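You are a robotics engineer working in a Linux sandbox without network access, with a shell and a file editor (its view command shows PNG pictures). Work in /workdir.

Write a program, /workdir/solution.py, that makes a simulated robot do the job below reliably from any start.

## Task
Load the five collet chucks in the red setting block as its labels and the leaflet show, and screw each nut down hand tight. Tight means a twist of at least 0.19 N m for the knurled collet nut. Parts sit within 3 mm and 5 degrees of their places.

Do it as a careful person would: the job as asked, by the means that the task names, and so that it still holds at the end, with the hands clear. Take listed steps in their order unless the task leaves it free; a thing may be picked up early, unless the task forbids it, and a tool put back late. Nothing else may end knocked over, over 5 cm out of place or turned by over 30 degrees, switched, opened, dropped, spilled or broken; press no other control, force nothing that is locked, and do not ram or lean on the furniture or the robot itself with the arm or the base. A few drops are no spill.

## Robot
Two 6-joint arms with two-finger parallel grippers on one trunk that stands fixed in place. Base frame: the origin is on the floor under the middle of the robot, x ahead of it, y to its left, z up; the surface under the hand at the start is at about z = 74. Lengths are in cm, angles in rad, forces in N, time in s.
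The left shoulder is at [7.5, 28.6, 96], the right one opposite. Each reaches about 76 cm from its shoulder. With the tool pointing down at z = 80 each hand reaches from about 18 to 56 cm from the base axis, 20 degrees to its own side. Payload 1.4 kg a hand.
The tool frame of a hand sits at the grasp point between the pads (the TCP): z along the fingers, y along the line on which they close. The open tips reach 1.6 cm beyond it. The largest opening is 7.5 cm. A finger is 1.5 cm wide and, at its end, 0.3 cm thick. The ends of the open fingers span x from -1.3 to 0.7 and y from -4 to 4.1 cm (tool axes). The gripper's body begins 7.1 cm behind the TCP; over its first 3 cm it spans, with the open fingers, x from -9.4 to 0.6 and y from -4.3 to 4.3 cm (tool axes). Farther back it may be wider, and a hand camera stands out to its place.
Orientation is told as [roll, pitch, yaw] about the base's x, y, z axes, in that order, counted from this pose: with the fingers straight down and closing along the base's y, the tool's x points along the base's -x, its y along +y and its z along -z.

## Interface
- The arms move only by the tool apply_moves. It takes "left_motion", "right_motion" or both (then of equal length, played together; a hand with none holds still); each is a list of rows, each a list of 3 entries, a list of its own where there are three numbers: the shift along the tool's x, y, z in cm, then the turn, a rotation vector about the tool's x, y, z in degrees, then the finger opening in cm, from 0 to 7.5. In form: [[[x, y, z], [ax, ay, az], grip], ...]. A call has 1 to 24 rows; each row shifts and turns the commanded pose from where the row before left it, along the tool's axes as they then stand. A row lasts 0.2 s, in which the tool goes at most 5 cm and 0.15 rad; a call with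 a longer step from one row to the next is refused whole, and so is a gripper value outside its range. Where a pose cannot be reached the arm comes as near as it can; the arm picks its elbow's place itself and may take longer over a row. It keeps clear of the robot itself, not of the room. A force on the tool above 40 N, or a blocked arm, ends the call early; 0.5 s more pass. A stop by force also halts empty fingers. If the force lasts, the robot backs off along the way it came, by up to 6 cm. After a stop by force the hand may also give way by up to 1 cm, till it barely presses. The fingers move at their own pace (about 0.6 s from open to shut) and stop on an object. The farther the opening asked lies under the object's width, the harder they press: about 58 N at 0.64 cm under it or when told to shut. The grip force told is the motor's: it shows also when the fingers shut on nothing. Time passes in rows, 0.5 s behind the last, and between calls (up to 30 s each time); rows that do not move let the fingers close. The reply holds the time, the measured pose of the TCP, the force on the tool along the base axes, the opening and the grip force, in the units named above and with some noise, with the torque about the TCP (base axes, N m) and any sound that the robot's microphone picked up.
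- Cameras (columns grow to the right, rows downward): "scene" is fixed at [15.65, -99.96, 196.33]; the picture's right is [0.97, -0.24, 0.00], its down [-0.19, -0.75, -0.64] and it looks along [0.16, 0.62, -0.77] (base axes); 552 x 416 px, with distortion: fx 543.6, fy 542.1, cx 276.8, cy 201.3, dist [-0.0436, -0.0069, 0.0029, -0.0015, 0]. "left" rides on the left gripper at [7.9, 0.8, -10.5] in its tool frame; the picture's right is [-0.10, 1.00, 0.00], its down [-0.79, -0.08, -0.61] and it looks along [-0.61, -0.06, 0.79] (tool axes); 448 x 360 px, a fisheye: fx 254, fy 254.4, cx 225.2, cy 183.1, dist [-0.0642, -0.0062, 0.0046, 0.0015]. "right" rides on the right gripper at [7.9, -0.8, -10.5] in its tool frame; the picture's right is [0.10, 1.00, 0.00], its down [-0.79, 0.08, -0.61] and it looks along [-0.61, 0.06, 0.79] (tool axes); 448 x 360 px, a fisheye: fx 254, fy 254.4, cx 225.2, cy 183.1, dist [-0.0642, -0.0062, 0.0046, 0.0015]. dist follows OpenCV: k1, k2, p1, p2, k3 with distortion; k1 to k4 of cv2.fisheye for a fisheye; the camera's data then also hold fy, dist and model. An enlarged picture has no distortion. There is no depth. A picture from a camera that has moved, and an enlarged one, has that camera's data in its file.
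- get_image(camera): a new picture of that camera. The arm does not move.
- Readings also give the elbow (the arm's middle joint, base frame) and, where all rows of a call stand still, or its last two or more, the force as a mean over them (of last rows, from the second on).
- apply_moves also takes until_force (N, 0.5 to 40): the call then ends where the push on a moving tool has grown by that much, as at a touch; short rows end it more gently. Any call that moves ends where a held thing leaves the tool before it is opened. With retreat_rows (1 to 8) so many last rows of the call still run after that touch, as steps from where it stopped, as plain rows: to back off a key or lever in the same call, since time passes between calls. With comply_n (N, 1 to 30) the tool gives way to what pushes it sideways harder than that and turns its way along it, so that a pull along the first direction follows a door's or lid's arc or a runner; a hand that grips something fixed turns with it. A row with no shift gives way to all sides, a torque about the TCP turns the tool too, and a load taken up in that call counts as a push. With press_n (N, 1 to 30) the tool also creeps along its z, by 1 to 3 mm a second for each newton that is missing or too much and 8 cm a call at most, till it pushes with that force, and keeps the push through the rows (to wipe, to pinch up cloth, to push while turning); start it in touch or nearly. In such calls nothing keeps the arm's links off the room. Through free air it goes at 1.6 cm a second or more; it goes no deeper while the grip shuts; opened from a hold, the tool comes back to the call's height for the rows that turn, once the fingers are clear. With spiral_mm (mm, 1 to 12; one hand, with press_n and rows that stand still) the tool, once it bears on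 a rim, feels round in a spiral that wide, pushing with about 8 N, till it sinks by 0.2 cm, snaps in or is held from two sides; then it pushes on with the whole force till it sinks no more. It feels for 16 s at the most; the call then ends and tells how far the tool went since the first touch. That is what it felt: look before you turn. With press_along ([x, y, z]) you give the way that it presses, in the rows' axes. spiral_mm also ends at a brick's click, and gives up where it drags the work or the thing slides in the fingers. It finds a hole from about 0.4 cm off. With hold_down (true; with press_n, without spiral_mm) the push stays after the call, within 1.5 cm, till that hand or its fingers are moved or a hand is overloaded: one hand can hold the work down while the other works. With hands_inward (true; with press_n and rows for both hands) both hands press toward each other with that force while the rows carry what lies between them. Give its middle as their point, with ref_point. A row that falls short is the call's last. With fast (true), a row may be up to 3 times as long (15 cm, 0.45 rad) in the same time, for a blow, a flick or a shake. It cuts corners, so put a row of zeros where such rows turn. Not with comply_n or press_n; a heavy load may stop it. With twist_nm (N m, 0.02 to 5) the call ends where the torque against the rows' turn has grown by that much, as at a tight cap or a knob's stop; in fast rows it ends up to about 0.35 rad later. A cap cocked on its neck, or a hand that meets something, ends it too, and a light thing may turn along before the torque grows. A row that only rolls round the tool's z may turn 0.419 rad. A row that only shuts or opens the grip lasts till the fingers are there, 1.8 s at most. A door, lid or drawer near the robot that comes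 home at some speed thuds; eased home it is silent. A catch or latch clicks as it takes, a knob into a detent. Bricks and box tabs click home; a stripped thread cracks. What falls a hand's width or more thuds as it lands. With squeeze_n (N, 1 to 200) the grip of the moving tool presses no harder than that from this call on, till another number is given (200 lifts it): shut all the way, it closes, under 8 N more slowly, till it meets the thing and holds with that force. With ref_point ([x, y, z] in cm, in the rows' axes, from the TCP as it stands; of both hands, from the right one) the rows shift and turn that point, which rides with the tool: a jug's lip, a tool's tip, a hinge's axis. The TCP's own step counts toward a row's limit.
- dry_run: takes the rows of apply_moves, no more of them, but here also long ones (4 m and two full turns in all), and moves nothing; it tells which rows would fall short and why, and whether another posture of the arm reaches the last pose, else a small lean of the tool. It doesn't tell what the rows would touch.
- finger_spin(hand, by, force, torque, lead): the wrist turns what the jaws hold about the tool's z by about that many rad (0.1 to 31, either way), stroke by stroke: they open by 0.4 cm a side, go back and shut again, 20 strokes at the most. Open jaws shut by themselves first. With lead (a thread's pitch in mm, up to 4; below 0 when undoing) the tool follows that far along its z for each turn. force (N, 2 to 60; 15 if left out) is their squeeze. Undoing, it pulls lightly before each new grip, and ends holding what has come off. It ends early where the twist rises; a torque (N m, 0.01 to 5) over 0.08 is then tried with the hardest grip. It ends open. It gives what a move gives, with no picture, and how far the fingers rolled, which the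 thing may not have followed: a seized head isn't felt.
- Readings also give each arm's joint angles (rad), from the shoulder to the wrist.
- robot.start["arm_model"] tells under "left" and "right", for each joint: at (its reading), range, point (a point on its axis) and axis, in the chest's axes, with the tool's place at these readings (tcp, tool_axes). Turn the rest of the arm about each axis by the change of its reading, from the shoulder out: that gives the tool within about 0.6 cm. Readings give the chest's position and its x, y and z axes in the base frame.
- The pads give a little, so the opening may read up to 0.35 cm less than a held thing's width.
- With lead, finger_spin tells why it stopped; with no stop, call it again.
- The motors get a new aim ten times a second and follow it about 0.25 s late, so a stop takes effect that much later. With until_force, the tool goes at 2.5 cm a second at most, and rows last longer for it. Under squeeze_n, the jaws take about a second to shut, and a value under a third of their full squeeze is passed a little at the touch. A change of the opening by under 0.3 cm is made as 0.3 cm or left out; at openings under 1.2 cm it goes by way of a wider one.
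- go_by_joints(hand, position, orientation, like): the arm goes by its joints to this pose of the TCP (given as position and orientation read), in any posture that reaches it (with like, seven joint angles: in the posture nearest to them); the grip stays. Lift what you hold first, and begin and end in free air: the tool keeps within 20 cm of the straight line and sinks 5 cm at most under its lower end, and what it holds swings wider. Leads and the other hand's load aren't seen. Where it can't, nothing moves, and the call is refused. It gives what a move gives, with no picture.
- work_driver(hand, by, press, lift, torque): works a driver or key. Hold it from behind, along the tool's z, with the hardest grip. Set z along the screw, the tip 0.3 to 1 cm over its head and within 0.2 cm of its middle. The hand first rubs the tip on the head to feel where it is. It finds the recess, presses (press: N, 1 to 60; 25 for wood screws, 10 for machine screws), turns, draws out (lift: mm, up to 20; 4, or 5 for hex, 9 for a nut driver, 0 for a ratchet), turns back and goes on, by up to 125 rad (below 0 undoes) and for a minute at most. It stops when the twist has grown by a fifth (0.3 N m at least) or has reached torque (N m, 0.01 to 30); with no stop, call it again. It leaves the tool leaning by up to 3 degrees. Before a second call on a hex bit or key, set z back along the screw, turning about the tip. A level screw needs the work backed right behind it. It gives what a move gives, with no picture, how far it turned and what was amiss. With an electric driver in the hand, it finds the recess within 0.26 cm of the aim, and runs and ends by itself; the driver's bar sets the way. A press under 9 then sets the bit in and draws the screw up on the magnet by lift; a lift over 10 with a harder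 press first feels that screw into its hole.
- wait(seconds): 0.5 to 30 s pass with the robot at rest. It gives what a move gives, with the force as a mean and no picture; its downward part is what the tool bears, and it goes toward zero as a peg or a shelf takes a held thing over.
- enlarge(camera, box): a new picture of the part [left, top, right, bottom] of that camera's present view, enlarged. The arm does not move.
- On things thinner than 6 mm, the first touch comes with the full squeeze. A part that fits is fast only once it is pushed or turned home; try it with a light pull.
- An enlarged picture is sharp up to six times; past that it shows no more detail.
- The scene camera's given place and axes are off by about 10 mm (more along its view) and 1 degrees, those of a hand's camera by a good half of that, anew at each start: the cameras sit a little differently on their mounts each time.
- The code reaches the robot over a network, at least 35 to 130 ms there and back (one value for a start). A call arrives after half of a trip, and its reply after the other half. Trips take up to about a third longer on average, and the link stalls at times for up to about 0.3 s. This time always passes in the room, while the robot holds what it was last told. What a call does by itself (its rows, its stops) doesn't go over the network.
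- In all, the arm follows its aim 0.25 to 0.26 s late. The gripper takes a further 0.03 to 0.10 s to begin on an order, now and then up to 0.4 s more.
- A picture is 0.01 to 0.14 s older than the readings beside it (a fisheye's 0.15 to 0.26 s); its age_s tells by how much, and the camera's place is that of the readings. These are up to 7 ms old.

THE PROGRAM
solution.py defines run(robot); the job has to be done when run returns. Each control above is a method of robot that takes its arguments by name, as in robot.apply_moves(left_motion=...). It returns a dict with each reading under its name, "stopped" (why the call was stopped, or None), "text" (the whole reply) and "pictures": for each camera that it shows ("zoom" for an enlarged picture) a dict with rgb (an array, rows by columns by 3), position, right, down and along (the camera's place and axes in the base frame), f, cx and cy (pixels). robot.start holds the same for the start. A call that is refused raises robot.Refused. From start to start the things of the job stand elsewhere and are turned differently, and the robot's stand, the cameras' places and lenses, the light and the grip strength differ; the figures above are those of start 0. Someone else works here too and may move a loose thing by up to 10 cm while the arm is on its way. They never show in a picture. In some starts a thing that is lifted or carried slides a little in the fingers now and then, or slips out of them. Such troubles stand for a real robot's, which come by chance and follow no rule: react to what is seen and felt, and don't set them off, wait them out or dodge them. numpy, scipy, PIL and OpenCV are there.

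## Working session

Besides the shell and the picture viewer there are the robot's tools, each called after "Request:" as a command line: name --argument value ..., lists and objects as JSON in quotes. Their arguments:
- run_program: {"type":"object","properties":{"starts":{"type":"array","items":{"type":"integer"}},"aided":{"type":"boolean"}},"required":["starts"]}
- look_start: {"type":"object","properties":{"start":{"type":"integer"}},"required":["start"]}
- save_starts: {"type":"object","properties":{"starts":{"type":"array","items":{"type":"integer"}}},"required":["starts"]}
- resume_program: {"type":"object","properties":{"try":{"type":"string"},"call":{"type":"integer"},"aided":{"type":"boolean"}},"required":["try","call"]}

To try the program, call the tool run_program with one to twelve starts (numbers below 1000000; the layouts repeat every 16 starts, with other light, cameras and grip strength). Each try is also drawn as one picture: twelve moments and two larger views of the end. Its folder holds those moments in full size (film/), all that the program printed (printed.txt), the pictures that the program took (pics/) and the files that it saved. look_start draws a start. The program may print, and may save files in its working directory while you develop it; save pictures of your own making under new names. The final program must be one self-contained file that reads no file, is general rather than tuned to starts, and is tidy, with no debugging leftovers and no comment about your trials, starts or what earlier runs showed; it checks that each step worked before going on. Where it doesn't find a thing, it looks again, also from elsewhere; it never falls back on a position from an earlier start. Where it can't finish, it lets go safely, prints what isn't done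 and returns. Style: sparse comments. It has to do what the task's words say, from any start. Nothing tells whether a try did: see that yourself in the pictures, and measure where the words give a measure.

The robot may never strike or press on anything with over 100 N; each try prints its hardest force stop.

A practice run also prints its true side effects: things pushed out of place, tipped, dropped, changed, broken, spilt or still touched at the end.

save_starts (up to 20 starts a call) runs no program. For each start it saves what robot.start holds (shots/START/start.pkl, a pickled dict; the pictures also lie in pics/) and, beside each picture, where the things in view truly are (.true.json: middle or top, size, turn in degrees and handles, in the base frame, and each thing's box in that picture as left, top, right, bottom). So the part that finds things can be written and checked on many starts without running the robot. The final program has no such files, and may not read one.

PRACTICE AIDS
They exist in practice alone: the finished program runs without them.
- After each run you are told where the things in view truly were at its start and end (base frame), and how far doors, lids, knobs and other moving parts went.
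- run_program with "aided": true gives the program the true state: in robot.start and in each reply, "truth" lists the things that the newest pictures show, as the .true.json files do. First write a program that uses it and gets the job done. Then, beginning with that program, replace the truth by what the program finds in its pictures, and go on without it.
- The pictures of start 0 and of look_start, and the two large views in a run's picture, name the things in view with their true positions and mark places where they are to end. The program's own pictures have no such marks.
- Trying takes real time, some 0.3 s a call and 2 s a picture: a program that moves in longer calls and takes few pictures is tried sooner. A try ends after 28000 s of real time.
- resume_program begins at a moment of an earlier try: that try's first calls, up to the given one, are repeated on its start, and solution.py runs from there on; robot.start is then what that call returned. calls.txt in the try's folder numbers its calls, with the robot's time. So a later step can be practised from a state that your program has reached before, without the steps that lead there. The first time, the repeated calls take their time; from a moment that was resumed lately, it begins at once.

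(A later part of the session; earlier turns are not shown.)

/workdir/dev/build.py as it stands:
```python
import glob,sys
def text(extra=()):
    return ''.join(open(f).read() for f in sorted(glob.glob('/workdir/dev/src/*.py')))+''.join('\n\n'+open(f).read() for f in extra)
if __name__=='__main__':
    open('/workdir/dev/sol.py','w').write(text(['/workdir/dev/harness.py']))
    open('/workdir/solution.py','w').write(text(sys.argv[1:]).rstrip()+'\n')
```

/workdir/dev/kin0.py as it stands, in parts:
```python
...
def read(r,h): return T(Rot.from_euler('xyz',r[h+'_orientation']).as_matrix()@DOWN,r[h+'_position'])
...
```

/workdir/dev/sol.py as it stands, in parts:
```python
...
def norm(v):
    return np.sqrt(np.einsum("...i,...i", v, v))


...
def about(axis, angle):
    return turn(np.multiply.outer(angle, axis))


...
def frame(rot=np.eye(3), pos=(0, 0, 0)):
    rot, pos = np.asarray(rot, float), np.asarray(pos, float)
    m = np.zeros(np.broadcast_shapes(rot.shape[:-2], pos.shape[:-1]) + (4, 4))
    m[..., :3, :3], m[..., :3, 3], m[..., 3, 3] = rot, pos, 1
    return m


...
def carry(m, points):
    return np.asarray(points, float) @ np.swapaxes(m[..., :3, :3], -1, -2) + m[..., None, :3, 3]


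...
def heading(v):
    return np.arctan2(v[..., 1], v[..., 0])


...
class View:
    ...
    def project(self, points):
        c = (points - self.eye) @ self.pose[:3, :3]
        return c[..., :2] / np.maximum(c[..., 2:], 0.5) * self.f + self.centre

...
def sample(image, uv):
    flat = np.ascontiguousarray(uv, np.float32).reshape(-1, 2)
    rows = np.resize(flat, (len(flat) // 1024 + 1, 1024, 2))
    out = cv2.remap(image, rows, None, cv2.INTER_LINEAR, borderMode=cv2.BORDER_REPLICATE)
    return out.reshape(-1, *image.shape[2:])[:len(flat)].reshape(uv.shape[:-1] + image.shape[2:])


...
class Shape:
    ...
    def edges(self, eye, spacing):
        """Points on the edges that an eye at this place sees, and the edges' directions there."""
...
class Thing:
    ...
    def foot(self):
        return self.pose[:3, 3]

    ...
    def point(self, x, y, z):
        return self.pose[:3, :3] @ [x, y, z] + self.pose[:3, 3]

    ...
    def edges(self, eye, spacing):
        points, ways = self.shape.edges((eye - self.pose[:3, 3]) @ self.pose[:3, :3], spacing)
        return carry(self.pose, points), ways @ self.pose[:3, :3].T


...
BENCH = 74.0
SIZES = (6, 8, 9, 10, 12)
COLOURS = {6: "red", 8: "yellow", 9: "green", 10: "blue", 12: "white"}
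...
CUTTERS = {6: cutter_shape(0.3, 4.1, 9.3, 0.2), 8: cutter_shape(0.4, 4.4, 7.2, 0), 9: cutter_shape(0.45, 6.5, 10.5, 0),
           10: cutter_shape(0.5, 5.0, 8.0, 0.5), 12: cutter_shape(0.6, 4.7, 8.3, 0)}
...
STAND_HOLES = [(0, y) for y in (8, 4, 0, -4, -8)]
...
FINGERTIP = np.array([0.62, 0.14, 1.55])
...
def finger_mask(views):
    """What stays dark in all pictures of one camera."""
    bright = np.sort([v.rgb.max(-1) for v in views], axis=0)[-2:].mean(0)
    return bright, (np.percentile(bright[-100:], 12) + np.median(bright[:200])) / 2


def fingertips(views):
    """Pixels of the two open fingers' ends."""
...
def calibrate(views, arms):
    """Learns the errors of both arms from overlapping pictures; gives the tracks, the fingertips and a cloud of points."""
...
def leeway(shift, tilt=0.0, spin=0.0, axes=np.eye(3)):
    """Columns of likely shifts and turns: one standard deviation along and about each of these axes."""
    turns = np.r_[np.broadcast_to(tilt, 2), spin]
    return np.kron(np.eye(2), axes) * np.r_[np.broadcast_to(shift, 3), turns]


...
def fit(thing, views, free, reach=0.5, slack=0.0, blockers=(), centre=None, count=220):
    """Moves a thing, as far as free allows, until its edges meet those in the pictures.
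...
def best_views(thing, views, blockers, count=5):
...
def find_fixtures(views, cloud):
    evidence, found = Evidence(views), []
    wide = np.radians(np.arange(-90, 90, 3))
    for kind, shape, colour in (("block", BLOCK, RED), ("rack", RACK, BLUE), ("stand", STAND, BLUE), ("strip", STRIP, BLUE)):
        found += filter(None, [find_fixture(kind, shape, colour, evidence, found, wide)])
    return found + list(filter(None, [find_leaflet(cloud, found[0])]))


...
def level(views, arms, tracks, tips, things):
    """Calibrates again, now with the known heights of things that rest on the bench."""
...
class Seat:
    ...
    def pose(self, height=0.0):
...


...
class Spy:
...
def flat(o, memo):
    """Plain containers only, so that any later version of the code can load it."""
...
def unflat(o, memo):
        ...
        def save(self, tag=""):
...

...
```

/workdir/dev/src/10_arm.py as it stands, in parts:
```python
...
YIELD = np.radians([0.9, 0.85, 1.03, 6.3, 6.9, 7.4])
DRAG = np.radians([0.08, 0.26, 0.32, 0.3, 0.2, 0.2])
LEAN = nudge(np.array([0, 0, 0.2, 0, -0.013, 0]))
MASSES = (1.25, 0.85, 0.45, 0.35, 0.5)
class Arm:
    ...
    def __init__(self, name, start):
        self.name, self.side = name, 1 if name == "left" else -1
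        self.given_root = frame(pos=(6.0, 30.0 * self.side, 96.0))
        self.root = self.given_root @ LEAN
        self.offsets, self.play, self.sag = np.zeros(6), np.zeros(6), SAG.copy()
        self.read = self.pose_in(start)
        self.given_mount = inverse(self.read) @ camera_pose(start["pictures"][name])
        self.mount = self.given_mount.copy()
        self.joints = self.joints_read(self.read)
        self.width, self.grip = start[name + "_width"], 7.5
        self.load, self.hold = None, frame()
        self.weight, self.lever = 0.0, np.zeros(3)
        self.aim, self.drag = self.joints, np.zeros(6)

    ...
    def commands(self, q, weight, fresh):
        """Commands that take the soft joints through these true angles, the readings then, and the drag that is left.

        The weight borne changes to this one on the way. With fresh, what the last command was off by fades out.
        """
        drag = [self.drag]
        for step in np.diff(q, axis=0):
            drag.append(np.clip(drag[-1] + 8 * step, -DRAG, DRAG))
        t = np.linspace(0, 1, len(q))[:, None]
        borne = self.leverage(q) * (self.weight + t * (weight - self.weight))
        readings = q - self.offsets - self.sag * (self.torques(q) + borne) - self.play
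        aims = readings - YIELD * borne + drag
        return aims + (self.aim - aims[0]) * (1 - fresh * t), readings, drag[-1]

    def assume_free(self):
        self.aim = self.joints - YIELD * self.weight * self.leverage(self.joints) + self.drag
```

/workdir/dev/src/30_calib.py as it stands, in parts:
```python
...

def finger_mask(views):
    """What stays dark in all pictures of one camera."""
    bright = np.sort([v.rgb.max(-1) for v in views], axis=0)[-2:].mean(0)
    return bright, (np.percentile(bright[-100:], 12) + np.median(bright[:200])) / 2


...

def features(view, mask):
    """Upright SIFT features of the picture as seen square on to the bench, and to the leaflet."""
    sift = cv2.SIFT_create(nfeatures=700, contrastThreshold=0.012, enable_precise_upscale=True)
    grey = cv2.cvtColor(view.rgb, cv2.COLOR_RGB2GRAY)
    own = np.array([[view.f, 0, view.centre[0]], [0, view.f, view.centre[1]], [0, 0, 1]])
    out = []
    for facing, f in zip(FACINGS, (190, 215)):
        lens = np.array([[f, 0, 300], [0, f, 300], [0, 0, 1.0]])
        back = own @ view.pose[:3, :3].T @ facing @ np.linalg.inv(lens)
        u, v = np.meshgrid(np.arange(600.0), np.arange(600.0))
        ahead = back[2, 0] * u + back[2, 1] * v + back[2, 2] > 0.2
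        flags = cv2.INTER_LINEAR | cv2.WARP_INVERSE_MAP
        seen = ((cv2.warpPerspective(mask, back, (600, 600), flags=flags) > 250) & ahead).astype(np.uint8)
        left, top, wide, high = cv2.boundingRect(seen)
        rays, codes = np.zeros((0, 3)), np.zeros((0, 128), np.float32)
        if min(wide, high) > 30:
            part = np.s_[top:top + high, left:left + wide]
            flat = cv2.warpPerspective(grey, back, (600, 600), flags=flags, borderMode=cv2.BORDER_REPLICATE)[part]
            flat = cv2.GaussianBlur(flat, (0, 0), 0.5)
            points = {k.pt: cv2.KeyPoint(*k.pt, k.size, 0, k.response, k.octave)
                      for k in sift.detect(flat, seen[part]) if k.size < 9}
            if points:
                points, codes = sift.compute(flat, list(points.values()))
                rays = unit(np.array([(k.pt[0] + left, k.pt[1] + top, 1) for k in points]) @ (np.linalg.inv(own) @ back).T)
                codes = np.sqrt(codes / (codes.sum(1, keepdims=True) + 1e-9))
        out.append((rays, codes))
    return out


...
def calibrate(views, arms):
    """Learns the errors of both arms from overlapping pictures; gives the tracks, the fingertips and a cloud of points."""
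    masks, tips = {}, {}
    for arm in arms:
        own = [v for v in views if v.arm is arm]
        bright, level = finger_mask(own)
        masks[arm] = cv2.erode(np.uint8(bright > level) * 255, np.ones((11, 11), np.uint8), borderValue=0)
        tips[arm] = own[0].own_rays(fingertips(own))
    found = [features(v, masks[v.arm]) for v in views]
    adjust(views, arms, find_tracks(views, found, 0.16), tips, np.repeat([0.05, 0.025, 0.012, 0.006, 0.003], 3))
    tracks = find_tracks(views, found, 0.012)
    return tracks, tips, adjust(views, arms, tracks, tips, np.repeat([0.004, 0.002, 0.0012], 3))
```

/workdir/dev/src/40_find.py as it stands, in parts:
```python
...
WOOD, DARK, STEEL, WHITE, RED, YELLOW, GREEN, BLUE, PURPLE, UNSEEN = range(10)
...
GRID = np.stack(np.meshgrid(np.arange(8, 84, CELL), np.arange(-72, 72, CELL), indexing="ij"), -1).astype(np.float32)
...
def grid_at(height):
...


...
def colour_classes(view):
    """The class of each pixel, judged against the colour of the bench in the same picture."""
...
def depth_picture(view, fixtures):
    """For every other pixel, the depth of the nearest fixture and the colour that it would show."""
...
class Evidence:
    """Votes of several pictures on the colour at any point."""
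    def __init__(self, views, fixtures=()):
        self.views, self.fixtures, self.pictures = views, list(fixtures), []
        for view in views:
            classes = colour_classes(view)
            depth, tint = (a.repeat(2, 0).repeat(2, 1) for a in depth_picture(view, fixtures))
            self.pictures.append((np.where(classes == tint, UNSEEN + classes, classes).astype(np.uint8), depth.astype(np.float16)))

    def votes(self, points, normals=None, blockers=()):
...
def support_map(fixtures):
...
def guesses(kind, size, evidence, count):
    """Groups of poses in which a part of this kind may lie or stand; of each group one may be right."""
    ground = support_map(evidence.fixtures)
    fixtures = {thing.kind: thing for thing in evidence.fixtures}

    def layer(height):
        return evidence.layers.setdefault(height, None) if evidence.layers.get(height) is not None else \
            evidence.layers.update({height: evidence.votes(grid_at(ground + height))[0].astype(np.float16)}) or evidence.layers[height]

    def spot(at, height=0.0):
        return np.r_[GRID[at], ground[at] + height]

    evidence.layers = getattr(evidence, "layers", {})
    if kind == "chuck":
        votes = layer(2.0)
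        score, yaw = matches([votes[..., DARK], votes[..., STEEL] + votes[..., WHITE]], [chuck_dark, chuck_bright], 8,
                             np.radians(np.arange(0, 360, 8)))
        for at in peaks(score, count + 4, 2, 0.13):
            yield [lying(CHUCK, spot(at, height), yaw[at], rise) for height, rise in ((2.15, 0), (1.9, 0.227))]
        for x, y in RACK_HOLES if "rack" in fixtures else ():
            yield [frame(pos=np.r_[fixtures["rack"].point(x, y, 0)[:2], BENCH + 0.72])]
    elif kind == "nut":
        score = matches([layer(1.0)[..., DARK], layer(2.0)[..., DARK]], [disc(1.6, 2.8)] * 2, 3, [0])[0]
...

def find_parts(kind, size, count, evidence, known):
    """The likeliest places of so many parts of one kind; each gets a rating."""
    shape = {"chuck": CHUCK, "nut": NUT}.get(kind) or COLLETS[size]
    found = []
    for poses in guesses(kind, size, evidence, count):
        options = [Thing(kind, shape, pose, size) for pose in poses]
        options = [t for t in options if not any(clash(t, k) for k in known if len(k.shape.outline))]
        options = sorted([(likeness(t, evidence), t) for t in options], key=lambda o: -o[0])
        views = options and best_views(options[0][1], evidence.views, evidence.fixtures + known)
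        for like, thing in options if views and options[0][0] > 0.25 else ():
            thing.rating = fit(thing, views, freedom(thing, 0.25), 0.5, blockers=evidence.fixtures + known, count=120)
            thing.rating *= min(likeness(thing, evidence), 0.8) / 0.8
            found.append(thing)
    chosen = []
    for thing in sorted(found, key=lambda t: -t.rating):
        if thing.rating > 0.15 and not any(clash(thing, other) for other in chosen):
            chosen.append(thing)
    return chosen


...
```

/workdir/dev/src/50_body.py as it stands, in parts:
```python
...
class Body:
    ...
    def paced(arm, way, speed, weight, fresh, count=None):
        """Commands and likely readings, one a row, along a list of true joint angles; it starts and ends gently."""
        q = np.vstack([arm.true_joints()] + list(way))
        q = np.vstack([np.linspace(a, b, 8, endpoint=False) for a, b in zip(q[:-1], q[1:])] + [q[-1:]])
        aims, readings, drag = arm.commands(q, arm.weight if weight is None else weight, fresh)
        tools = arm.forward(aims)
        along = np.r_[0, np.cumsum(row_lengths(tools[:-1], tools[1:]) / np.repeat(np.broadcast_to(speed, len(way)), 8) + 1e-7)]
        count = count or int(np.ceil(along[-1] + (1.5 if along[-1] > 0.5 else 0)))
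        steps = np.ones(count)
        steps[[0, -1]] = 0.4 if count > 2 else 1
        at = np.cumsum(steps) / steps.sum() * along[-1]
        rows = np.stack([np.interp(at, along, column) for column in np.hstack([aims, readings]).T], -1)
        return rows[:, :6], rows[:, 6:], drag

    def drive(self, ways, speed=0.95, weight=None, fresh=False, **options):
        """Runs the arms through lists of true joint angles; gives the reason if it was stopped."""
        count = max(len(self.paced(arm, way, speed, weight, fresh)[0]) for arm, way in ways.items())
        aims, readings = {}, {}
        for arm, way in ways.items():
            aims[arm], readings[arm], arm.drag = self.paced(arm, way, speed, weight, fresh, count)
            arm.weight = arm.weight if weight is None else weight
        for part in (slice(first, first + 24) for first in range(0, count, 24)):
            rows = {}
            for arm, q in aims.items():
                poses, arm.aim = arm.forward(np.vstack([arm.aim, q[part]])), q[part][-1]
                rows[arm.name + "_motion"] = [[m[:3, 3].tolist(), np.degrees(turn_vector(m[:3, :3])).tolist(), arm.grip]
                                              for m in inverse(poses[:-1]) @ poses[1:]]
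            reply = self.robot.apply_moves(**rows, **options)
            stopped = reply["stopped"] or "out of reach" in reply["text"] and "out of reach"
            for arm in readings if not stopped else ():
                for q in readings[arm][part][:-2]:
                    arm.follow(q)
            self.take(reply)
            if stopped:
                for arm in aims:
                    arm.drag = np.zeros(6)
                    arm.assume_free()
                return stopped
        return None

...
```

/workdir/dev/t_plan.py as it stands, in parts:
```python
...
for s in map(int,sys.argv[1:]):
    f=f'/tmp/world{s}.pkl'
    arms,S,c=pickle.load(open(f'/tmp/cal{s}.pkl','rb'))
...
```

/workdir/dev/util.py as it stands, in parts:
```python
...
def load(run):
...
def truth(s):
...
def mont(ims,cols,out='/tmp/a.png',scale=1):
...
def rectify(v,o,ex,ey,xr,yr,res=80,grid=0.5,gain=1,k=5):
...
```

```bash
cd /workdir/dev
python3 - <<'E'
s=open('src/10_arm.py').read()
s=s.replace("DRAG = np.radians([0.08, 0.26, 0.32, 0.3, 0.2, 0.2])\n","").replace("self.aim, self.drag = self.joints, np.zeros(6)","self.aim = self.joints")
s=s.replace("""        drag = [self.drag]
        for step in np.diff(q, axis=0):
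            drag.append(np.clip(drag[-1] + 8 * step, -DRAG, DRAG))
""","").replace(", the readings then, and the drag that is left.",", and the readings that go with them.").replace(" - YIELD * borne + drag"," - YIELD * borne").replace(", readings, drag[-1]",", readings").replace(" + self.drag","")
open('src/10_arm.py','w').write(s)
s=open('src/50_body.py').read()
s=s.replace("aims, readings, drag = arm","aims, readings = arm").replace("rows[:, 6:], drag","rows[:, 6:]").replace("readings[arm], arm.drag =","readings[arm] =").replace("                    arm.drag = np.zeros(6)\n","")
open('src/50_body.py','w').write(s)
E
grep -n drag src/*; python3 build.py; cat > prep.py <<'E'
from util import *
import sys,time
for s in map(int,sys.argv[1:]):
    t0=time.time()
    st=unflat(pickle.load(open(glob.glob(f'/workdir/runs/01[57]_start{s}/state0037.pkl')[0],'rb'))[1],{});arms,S=st['arms'],st['views']
    tr,tips,c=calibrate(S,arms);t1=time.time();F=find_fixtures(S,c);t2=time.time();level(S,arms,tr,tips,F[:4]);t3=time.time()
    for f in F[:4]:
        z=f.pose[2,3];f.pose[2,3]=BENCH;f.rating=fit(f,best_views(f,S,F,8),leeway((.3,.3,0),0,.01),.6,blockers=F)
    print(s,len(c),[(f.kind,f.foot[:2].round(0).tolist(),round(float(np.degrees(heading(f.pose[:3,0])))),round(f.rating,2)) for f in F],np.round([t1-t0,t2-t1,t3-t2,time.time()-t3],1),flush=True)
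    pickle.dump(flat((arms,S,c,F,tr,tips),{}),open(f'/tmp/cal{s}.pkl','wb'))
E
(timeout 500 python3 prep.py 16 17 18 19 20 21 22 23 > /tmp/p1.txt 2>&1 &); timeout 500 python3 prep.py 24 25 26 27 28 29 30 31 > /tmp/p2.txt 2>&1; sleep 8; cat /tmp/p1.txt /tmp/p2.txt | tr -d "'"
```

```text
16 336 [(block, [51.0, -10.0], 0, 0.79), (rack, [36.0, 20.0], 0, 0.89), (stand, [48.0, -41.0], 4, 0.93), (strip, [41.0, -39.0], 0, 0.99), (leaflet, [69.0, -6.0], 7, 0.0)] [4.4 3.7 0.8 0.8]
17 362 [(block, [51.0, 9.0], -1, 0.79), (rack, [37.0, 40.0], -1, 0.85), (stand, [50.0, -24.0], -12, 0.93), (strip, [40.0, -19.0], -1, 0.91), (leaflet, [66.0, 3.0], 1, 0.0)] [4.3 3.9 0.8 0.8]
18 329 [(block, [57.0, 1.0], 1, 0.73), (rack, [41.0, 31.0], 0, 0.93), (stand, [56.0, -36.0], -5, 0.95), (strip, [46.0, -29.0], 1, 0.97), (leaflet, [77.0, -3.0], -2, 0.0)] [4.6 4.4 0.9 0.8]
19 353 [(block, [51.0, -5.0], 0, 0.8), (rack, [36.0, 25.0], 0, 0.92), (stand, [50.0, -40.0], 7, 0.92), (strip, [41.0, -34.0], 0, 0.93), (leaflet, [68.0, -1.0], -3, 0.0)] [4.8 4.2 0.9 0.9]
20 363 [(block, [57.0, 0.0], 1, 0.69), (rack, [42.0, 31.0], 0, 0.86), (stand, [54.0, -34.0], 4, 0.93), (strip, [47.0, -29.0], 1, 0.94), (leaflet, [70.0, -4.0], 16, 0.0)] [4.2 3.9 0.8 0.8]
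21 306 [(block, [56.0, 0.0], 0, 0.75), (rack, [41.0, 30.0], 0, 0.92), (stand, [63.0, -29.0], -13, 0.95), (strip, [46.0, -30.0], -2, 0.98), (leaflet, [71.0, -1.0], 2, 0.0)] [4.  3.8 0.9 1. ]
22 348 [(block, [56.0, -5.0], 0, 0.75), (rack, [41.0, 25.0], 0, 0.93), (stand, [55.0, -36.0], 1, 0.93), (strip, [44.0, -34.0], -3, 0.95), (leaflet, [72.0, 2.0], -9, 0.0)] [5.  4.4 0.9 1.1]
23 319 [(block, [56.0, -5.0], 0, 0.74), (rack, [41.0, 25.0], 1, 0.9), (stand, [54.0, -39.0], -1, 0.94), (strip, [47.0, -35.0], 2, 0.91), (leaflet, [76.0, 4.0], 2, 0.0)] [4.7 4.1 0.8 0.9]
24 321 [(block, [57.0, 10.0], 0, 0.69), (rack, [42.0, 40.0], 0, 0.8), (stand, [59.0, -26.0], 25, 0.89), (strip, [46.0, -19.0], 0, 0.88), (leaflet, [73.0, -1.0], 6, 0.0)] [4.2 3.7 0.8 0.9]
25 306 [(block, [56.0, -5.0], 0, 0.74), (rack, [41.0, 25.0], -1, 0.9), (stand, [58.0, -37.0], 8, 0.95), (strip, [45.0, -34.0], 0, 0.95), (leaflet, [74.0, -5.0], 1, 0.0)] [4.6 3.9 0.8 0.8]
26 325 [(block, [51.0, 0.0], 0, 0.8), (rack, [36.0, 30.0], 0, 0.95), (stand, [47.0, -35.0], -4, 0.93), (strip, [40.0, -29.0], 0, 0.97), (leaflet, [62.0, -1.0], -5, 0.0)] [4.6 4.1 0.9 0.9]
27 344 [(block, [40.0, -10.0], 0, 0.82), (rack, [24.0, 17.0], 1, 0.87), (stand, [36.0, -45.0], 6, 0.92), (strip, [29.0, -39.0], 0, 0.95), (leaflet, [53.0, -12.0], 1, 0.0)] [4.6 4.  0.9 0.9]
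28 334 [(block, [56.0, 5.0], 0, 0.73), (rack, [42.0, 35.0], -1, 0.93), (stand, [52.0, -29.0], -2, 0.96), (strip, [45.0, -24.0], 0, 0.92), (leaflet, [71.0, -10.0], 7, 0.0)] [5.2 4.  0.8 0.7]
29 69 [(block, [53.0, -0.0], -1, 0.64), (rack, [38.0, 30.0], -1, 0.49), (stand, [50.0, -35.0], 3, 0.88), (strip, [42.0, -29.0], -1, 0.91), (leaflet, [65.0, -10.0], -1, 0.0)] [4.1 4.  0.8 0.9]
30 301 [(block, [56.0, -0.0], 0, 0.72), (rack, [41.0, 30.0], 0, 0.85), (stand, [53.0, -34.0], 2, 0.91), (strip, [45.0, -30.0], 0, 0.94), (leaflet, [69.0, 11.0], 11, 0.0)] [4.8 4.5 0.9 1. ]
31 390 [(block, [57.0, 0.0], 0, 0.77), (rack, [42.0, 30.0], 0, 0.91), (stand, [56.0, -34.0], -2, 0.94), (strip, [46.0, -29.0], 0, 0.96), (leaflet, [67.0, 10.0], 8, 0.0)] [5.  3.9 0.9 0.9]
```

```bash
cd /workdir/dev; cat > q.py <<'E'
from util import *
import sol
for s in (29,27):
    st=unflat(pickle.load(open(glob.glob(f'/workdir/runs/01[57]_start{s}/state0037.pkl')[0],'rb'))[1],{});arms,S=st['arms'],st['views']
    ft,ad=sol.find_tracks,sol.adjust
    def f2(v,f,sl):
        r=ft(v,f,sl);print('feat',[len(x[0][0])+len(x[1][0]) for x in f]);print('tracks',r[0].max()+1,'obs/view',np.bincount(r[1],minlength=24));return r
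    def a2(*a):
        r=ad(*a);print('cloud',len(r),[np.degrees(x.offsets) for x in arms]);return r
    sol.find_tracks,sol.adjust=f2,a2
    tr,tips,c=calibrate(S,arms);sol.find_tracks,sol.adjust=ft,ad
    if s==29: mont([v.rgb for v in S[:8]],4,scale=.8)
E
timeout 200 python3 q.py
```

```text
feat [709, 430, 968, 688, 733, 685, 550, 274, 571, 378, 568, 277, 459, 309, 644, 481, 360, 293, 732, 637, 942, 794, 637, 611]
tracks 1405 obs/view [223 121 285 177 188 209 120  44 138 106 179  56 121 102 143 109  94  63 259 169 234 275 201 223]
cloud 57 [array([  0.97,  -1.97,  -1.69,   5.41,  -2.77, -39.53]), array([-1.1 ,  0.6 , -0.21, -1.11,  0.1 , -3.9 ])]
feat [709, 430, 968, 688, 733, 685, 550, 274, 571, 378, 568, 277, 459, 309, 644, 481, 360, 293, 732, 637, 942, 794, 637, 611]
tracks 1113 obs/view [ 66 130 220 193  97 228  23  49  62 114  74  52  25 133  70 106  40  68 108 216 136 265 128 140]
cloud 69 [array([  0.93,  -1.38,  -1.81,   5.17,  -2.71, -39.4 ]), array([-1.16,  0.5 , -0.11, -1.12,  0.11, -3.95])]
feat [841, 839, 597, 971, 441, 813, 313, 603, 646, 753, 290, 443, 299, 838, 389, 825, 247, 616, 382, 805, 713, 955, 323, 755]
tracks 1418 obs/view [220 217 193 232 152 200 112 122 131 165 100 125  92 217 118 178  54 123 110 195 185 202 124 212]
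cloud 241 [array([-0.4 ,  0.27, -0.11,  2.72,  1.16, -0.09]), array([0.38, 0.19, 0.07, 2.63, 0.23, 2.13])]
feat [841, 839, 597, 971, 441, 813, 313, 603, 646, 753, 290, 443, 299, 838, 389, 825, 247, 616, 382, 805, 713, 955, 323, 755]
tracks 1714 obs/view [266 326 211 359 153 293 103 137 155 220 105 130  95 337 130 232  55 160 135 290 197 301 122 215]
cloud 344 [array([-0.4 ,  0.28,  0.01,  2.63,  1.15, -0.06]), array([0.39, 0.14, 0.1 , 2.64, 0.22, 2.24])]
```

View /tmp/a.png

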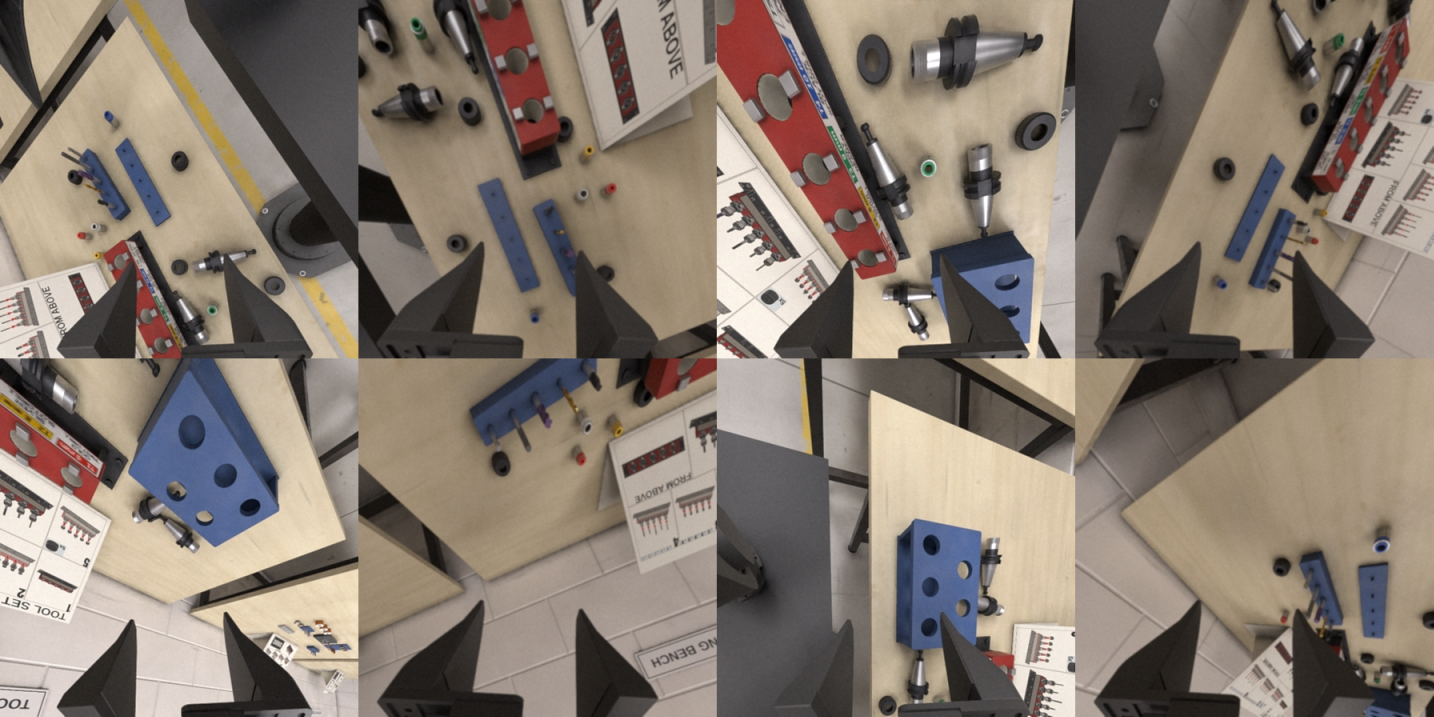

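```bash
cd /workdir/dev; cat > q.py <<'E'
from util import *
ims=[]
for s in range(16,32):
    st=unflat(pickle.load(open(glob.glob(f'/workdir/runs/01[57]_start{s}/state0037.pkl')[0],'rb'))[1],{});arms,S=st['arms'],st['views']
    for a in arms:
        own=[v for v in S if v.arm is a];b,l=finger_mask(own);t=fingertips(own);v=own[0]
        e=v.project(carry(v.tool,[(FINGERTIP+3.75*Y)*[1,sd,1] for sd in(-1,1)]))
        print(s,a.name[0],(t-e).ravel().round(),round(l),end=' | ')
        if s==29: ims+=[np.uint8(b),np.uint8(b<l)*255]
    if s%2:print()
mont(ims,4,scale=.7)
E
timeout 200 python3 q.py
```

```text
16 l [-1. -5. 12. -7.] 163 | 16 r [-1. -5. -1. -5.] 150 | 17 l [-4.  3. -7.  4.] 166 | 17 r [-14.   1.  -6.   1.] 149 | 
18 l [-3. -1.  1. -2.] 143 | 18 r [10. -2. 18. -1.] 129 | 19 l [ 9. -3.  8. -3.] 159 | 19 r [ -3.  -7. -10.  -9.] 128 | 
20 l [ 4.  0. 11. -1.] 140 | 20 r [-4.  8.  4.  9.] 145 | 21 l [ 6. -6.  6. -7.] 134 | 21 r [3. 4. 6. 5.] 129 | 
22 l [ 0.  9. -3.  8.] 170 | 22 r [-10.   1.   1.   2.] 154 | 23 l [-2.  1. -3.  1.] 148 | 23 r [-2.  0.  1.  1.] 146 | 
24 l [ 7. -2.  2. -1.] 127 | 24 r [-4. -6. -1. -5.] 127 | 25 l [-12.  -0.   7.  -2.] 145 | 25 r [ 0. -6.  0. -5.] 152 | 
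26 l [ 4. -2.  0. -4.] 153 | 26 r [-5. -6.  4. -6.] 128 | 27 l [8. 4. 5. 4.] 168 | 27 r [-15. -11.  -6.  -9.] 139 | 
28 l [ -3.   4. -10.   4.] 152 | 28 r [-2.  6.  5.  5.] 145 | 29 l [   6.   11.   47. -304.] 142 | 29 r [ -6.  -3. -10.  -2.] 108 | 
30 l [-5. -1.  3. -1.] 150 | 30 r [-15.   3.  -2.   6.] 145 | 31 l [-2. -8. -4. -8.] 156 | 31 r [ 2.  3. -5.  1.] 149 | 
```

```bash
cd /workdir/dev; python3 - <<'E'
s=open('src/30_calib.py').read()
a=s.index("def finger_mask");b=s.index("def features")
s=s[:a]+'''def brightest(views):
    """A picture in which only what rides with the camera stays dark."""
    return np.sort([v.rgb.max(-1) for v in views], axis=0)[-2:].mean(0).astype(np.float32)


def fingertips(views):
    """Pixels of the two open fingers' ends."""
    bright, view, tips = brightest(views), views[0], []
    for side in (-1, 1):
        likely = view.project(carry(view.tool, [(FINGERTIP + 3.75 * Y) * [1, side, 1]])[0])
        grid = likely + np.stack(np.meshgrid(np.arange(-45, 45, 0.25), np.arange(-24, 50, 0.25)), -1)
        patch = sample(bright, grid)
        labels = ndimage.label(patch < (np.percentile(patch[-20:], 5) + np.median(patch[:40])) / 2)[0]
        finger = labels == np.bincount(labels[-1])[1:].argmax() + 1
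        top = np.nonzero(finger)[0].min()
        tips.append([grid[:top + 6][finger[:top + 6]][:, 0].mean(), grid[top, 0, 1]] if top else likely)
    return np.array(tips)


'''+s[b:]
s=s.replace("""        bright, level = finger_mask(own)
        masks[arm] = cv2.erode(np.uint8(bright > level) * 255,""","""        bright = brightest(own)
        level = (2 * np.percentile(bright[-100:], 12) + np.median(bright[:200])) / 3
        masks[arm] = cv2.erode(np.uint8(bright > level) * 255,""")
open('src/30_calib.py','w').write(s)
E
python3 build.py; sed -i 's/b,l=finger_mask(own);//; s/,round(l)//; s/if s==29: ims.*/pass/; s/^mont.*//' q.py; timeout 200 python3 q.py
```

```text
16 l [-1. -5. 12. -7.] | 16 r [-1. -4. -1. -5.] | 17 l [-4.  4. -7.  4.] | 17 r [-14.   1.  -6.   0.] | 
18 l [-3. -0.  1. -2.] | 18 r [10. -2. 18. -1.] | 19 l [ 9. -3.  8. -3.] | 19 r [ -3.  -8. -10.  -8.] | 
20 l [ 4.  0. 11. -0.] | 20 r [-4.  8.  4.  8.] | 21 l [ 6. -6.  6. -7.] | 21 r [3. 4. 6. 5.] | 
22 l [ 0.  9. -3.  8.] | 22 r [-10.   1.   1.   2.] | 23 l [-2.  1. -3.  1.] | 23 r [-2.  0.  1.  1.] | 
24 l [ 7. -2.  2. -1.] | 24 r [-4. -6. -0. -5.] | 25 l [-12.  -1.   7.  -2.] | 25 r [ 0. -6.  0. -5.] | 
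26 l [ 4. -2.  0. -4.] | 26 r [-5. -6.  4. -6.] | 27 l [8. 4. 5. 4.] | 27 r [-15. -11.  -6. -10.] | 
28 l [ -3.   4. -10.   4.] | 28 r [-2.  6.  5.  6.] | 29 l [ 6. 11. -7. 13.] | 29 r [ -6.  -2. -10.  -2.] | 
30 l [-5. -1.  3. -1.] | 30 r [-15.   3.  -2.   6.] | 31 l [-2. -8. -4. -8.] | 31 r [ 2.  2. -5.  1.] | 
```

```bash
cd /workdir/dev; sed -i 's/np.arange(-24, 50, 0.25)/np.arange(-30, 50, 0.25)/' src/30_calib.py; python3 - <<'E'
s=open('src/40_find.py').read()
s=s.replace("""        self.views, self.fixtures, self.pictures = views, list(fixtures), []
        for view in views:
            classes = colour_classes(view)
            depth, tint = (a.repeat(2, 0).repeat(2, 1) for a in depth_picture(view, fixtures))
            self.pictures.append((np.where(classes == tint, UNSEEN + classes, classes).astype(np.uint8), depth.astype(np.float16)))
""","""        self.views, self.fixtures, self.pictures = list(views), list(fixtures), []
        self.ground, self.known, self.layers = support_map(fixtures), [], {}
        for view in views:
            classes = colour_classes(view)
            depth, tint = (a.repeat(2, 0).repeat(2, 1) for a in depth_picture(view, fixtures))
            self.pictures.append((np.where(classes == tint, UNSEEN + classes, classes).astype(np.uint8), depth.astype(np.float16)))

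    def explain(self, parts):
        \"\"\"Takes the pixels of known parts out of the vote.\"\"\"
        ring = about(Z, np.arange(10) * np.pi / 5)[..., 0]
        for part in parts:
            rings = carry(part.pose, np.array([ring * (r + 0.08) + z * Z for z, r in part.shape.outline]))
            for view, (classes, _) in zip(self.views, self.pictures):
                if (part.middle - view.eye) @ view.pose[:3, 2] > 7:
                    uv = np.int32(np.rint(view.project(rings)))
                    for pair in np.concatenate([uv[:-1], uv[1:]], 1):
                        cv2.fillConvexPoly(classes, cv2.convexHull(pair), UNSEEN)
        self.known += parts
        self.layers = {}

    def layer(self, height):
        if height not in self.layers:
            self.layers[height] = self.votes(grid_at(self.ground + height))[0].astype(np.float16)
        return self.layers[height]
""")
a=s.index("    ground = support_map(evidence.fixtures)");b=s.index('    if kind == "chuck":\n        votes = layer')
s=s[:a]+'''    fixtures, layer = {thing.kind: thing for thing in evidence.fixtures}, evidence.layer

    def spot(at, height=0.0):
        return np.r_[GRID[at], evidence.ground[at] + height]

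'''+s[b:]
s=s.replace("def find_parts(kind, size, count, evidence, known):","def find_parts(kind, size, count, evidence):").replace("    found = []\n    for poses in guesses","    found, known = [], evidence.known\n    for poses in guesses").replace(" for k in known if len(k.shape.outline))"," for k in known)")
open('src/40_find.py','w').write(s)
E
python3 build.py; cat > t_find.py <<'E'
from util import *
import sys,time
for s in map(int,sys.argv[1:]):
    arms,S,c,F,_,_=unflat(pickle.load(open(f'/tmp/cal{s}.pkl','rb')),{})
    t1=time.time();ev=Evidence(S,F);T=truth(s);off=np.r_[F[2].foot[:2]-[u for u in T if 'purple' in u['name']][0]['centre'][:2],0]
    ev.explain([Thing('cutter',CUTTERS[z],frame(pos=F[2].point(x,y,.4)),z) for z,(x,y) in zip((10,6,12,9,8),STAND_HOLES)]);txt=f'{s} '
    for group in ([('chuck',0,5)],[('collet',z,1) for z in SIZES[:4]]+[('nut',0,5)],[('collet',12,1)]):
      new=[]
      for kind,size,n in group:
        r=find_parts(kind,size,n,ev);new+=[t for t in r[:n] if t.rating>.45];txt+=' %s%s:'%(kind[:2],size or '')
        for i,t in enumerate(r[:n+1]):
            d=min([norm(t.middle-off-u['centre']) for u in T if (kind in u['name'].split()[-1]) and (not size or COLOURS[size] in u['name'])]+[99])
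            txt+=('|' if i==n else '')+'%d%s '%(100*t.rating,'' if d<1 or kind=='nut' or i==n else 'X')
      ev.explain(new)
    print(txt,'t%.0f'%(time.time()-t1),flush=True)
    pickle.dump(flat(F+ev.known,{}),open(f'/tmp/world{s}.pkl','wb'))
    f=f'/tmp/mos{s}.npy'
    if not os.path.exists(f): np.save(f,rectify(S,np.array([0,0,75.5]),-Y,X,(-66,66),(10,80),5.6,100))
    im=np.load(f)
    for t in ev.known+F:
        P=t.edges(t.middle+[0,0,300],.3)[0] if t.kind!='leaflet' else t.corners
        for p in P: cv2.circle(im,(int((66-p[1])*5.6),int((80-p[0])*5.6)),0,(0,255,0) if t in F else (255,0,255))
    cv2.putText(im,str(s),(5,40),0,1,(255,0,0),2);np.save(f'/tmp/top{s}.npy',im)
E
cat > par.sh <<'E'
#!/bin/bash
# par.sh script.py : runs on layouts 16..31 in two processes
timeout 550 python3 $1 16 17 18 19 20 21 22 23 > /tmp/p1.txt 2>&1 &
timeout 550 python3 $1 24 25 26 27 28 29 30 31 > /tmp/p2.txt 2>&1; wait; cat /tmp/p1.txt /tmp/p2.txt
E
chmod +x par.sh; ./par.sh prep.py | cut -c1-8 | tr '\n' ' '; ./par.sh t_find.py
```

```text
16 334 [ 17 362 [ 18 331 [ 19 353 [ 20 361 [ 21 304 [ 22 348 [ 23 318 [ 24 324 [ 25 311 [ 26 324 [ 27 348 [ 28 334 [ 29 291 [ 30 300 [ 31 392 [ 16  ch:77 76 76 72 70  co6:87 |35  co8:73 |30  co9:72  co10:72 |27  nu:87 86 82 82 82 |26  co12:52X |43  t19
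17  ch:85X 85 82 75 53 |17  co6:83 |34  co8:29X |28  co9:78 |21  co10:74 |26  nu:84 84 83 82 78 |28  co12:42X |24  t20
18  ch:83 82 82 79 62  co6:82 |28  co8:67 |25  co9:74 |39  co10:70 |43  nu:88 86 84 83 77 |31  co12:68 |36  t23
19  ch:82 82 81 71  co6:83 |28  co8:67 |51  co9:57  co10:70 |25  nu:83 83 82 80 79 |28  co12:51X |21  t18
20  ch:73 64 63 62 40  co6:72 |26  co8:71 |23  co9:65  co10:64 |27  nu:84 81 81 80 74 |29  co12:57X |20  t21
21  ch:82 77 77 77 75  co6:81 |26  co8:72 |32  co9:70  co10:77 |27  nu:84 84 82 81 79 |28  co12:35X |28  t19
22  ch:89 85 83 78 72  co6:86 |30  co8:76 |29  co9:77X |27  co10:83 |50  nu:86 85 84 79 64 |24  co12:37X |32  t17
23  ch:80 75 72 71 70 |15  co6:79 |27  co8:65 |31  co9:62  co10:63 |30  nu:84 82 81 78 77 |37  co12:42X |31  t16
24  ch:70 70 67 47 35X  co6:70 |22  co8:62 |30  co9:66  co10:63 |28  nu:81 80 79 78 26 |21  co12:28X |23  t16
25  ch:79 76 76 72 66  co6:78 |24  co8:74 |30  co9:66  co10:68 |28  nu:84 83 83 81 80 |21  co12:46X |39  t19
26  ch:85 84 80 73 68 |17  co6:80 |33  co8:76 |28  co9:81X  co10:70 |27  nu:86 85 85 84 83 |23  co12:36X |32  t22
27  ch:79 79 79 63  co6:72 |30  co8:67 |37  co9:66  co10:72 |33  nu:86 85 83 81 70 |27  co12:71 |49  t19
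28  ch:81 79 78 77 72  co6:80 |23  co8:75 |36  co9:71  co10:80 |42  nu:87 85 85 84 83 |29  co12:27X |26  t22
29  ch:80 79 74 69 55 |19  co6:77 |33  co8:66X |27  co9:60  co10:33X |33  nu:80 79 77 73 72 |22  co12:41X |40  t22
30  ch:81 81 78 77 72  co6:64 |34  co8:66 |36  co9:65  co10:52 |29  nu:84 78 78 69 69 |21  co12:50X |46  t20
31  ch:82 78 76 75 75 |16  co6:81 |31  co8:72 |16  co9:74 |37  co10:64 |31  nu:89 85 84 83 81 |25  co12:35X |31  t17
```

```bash
cd /workdir/dev; cat > q.py <<'E'
from util import *
import sys
mont([np.load(f'/tmp/top{s}.npy') for s in sys.argv[1:]],2)
E
cp q.py top.py; python3 top.py 17 19 20 24 27 29
```

```text
(no output)
```

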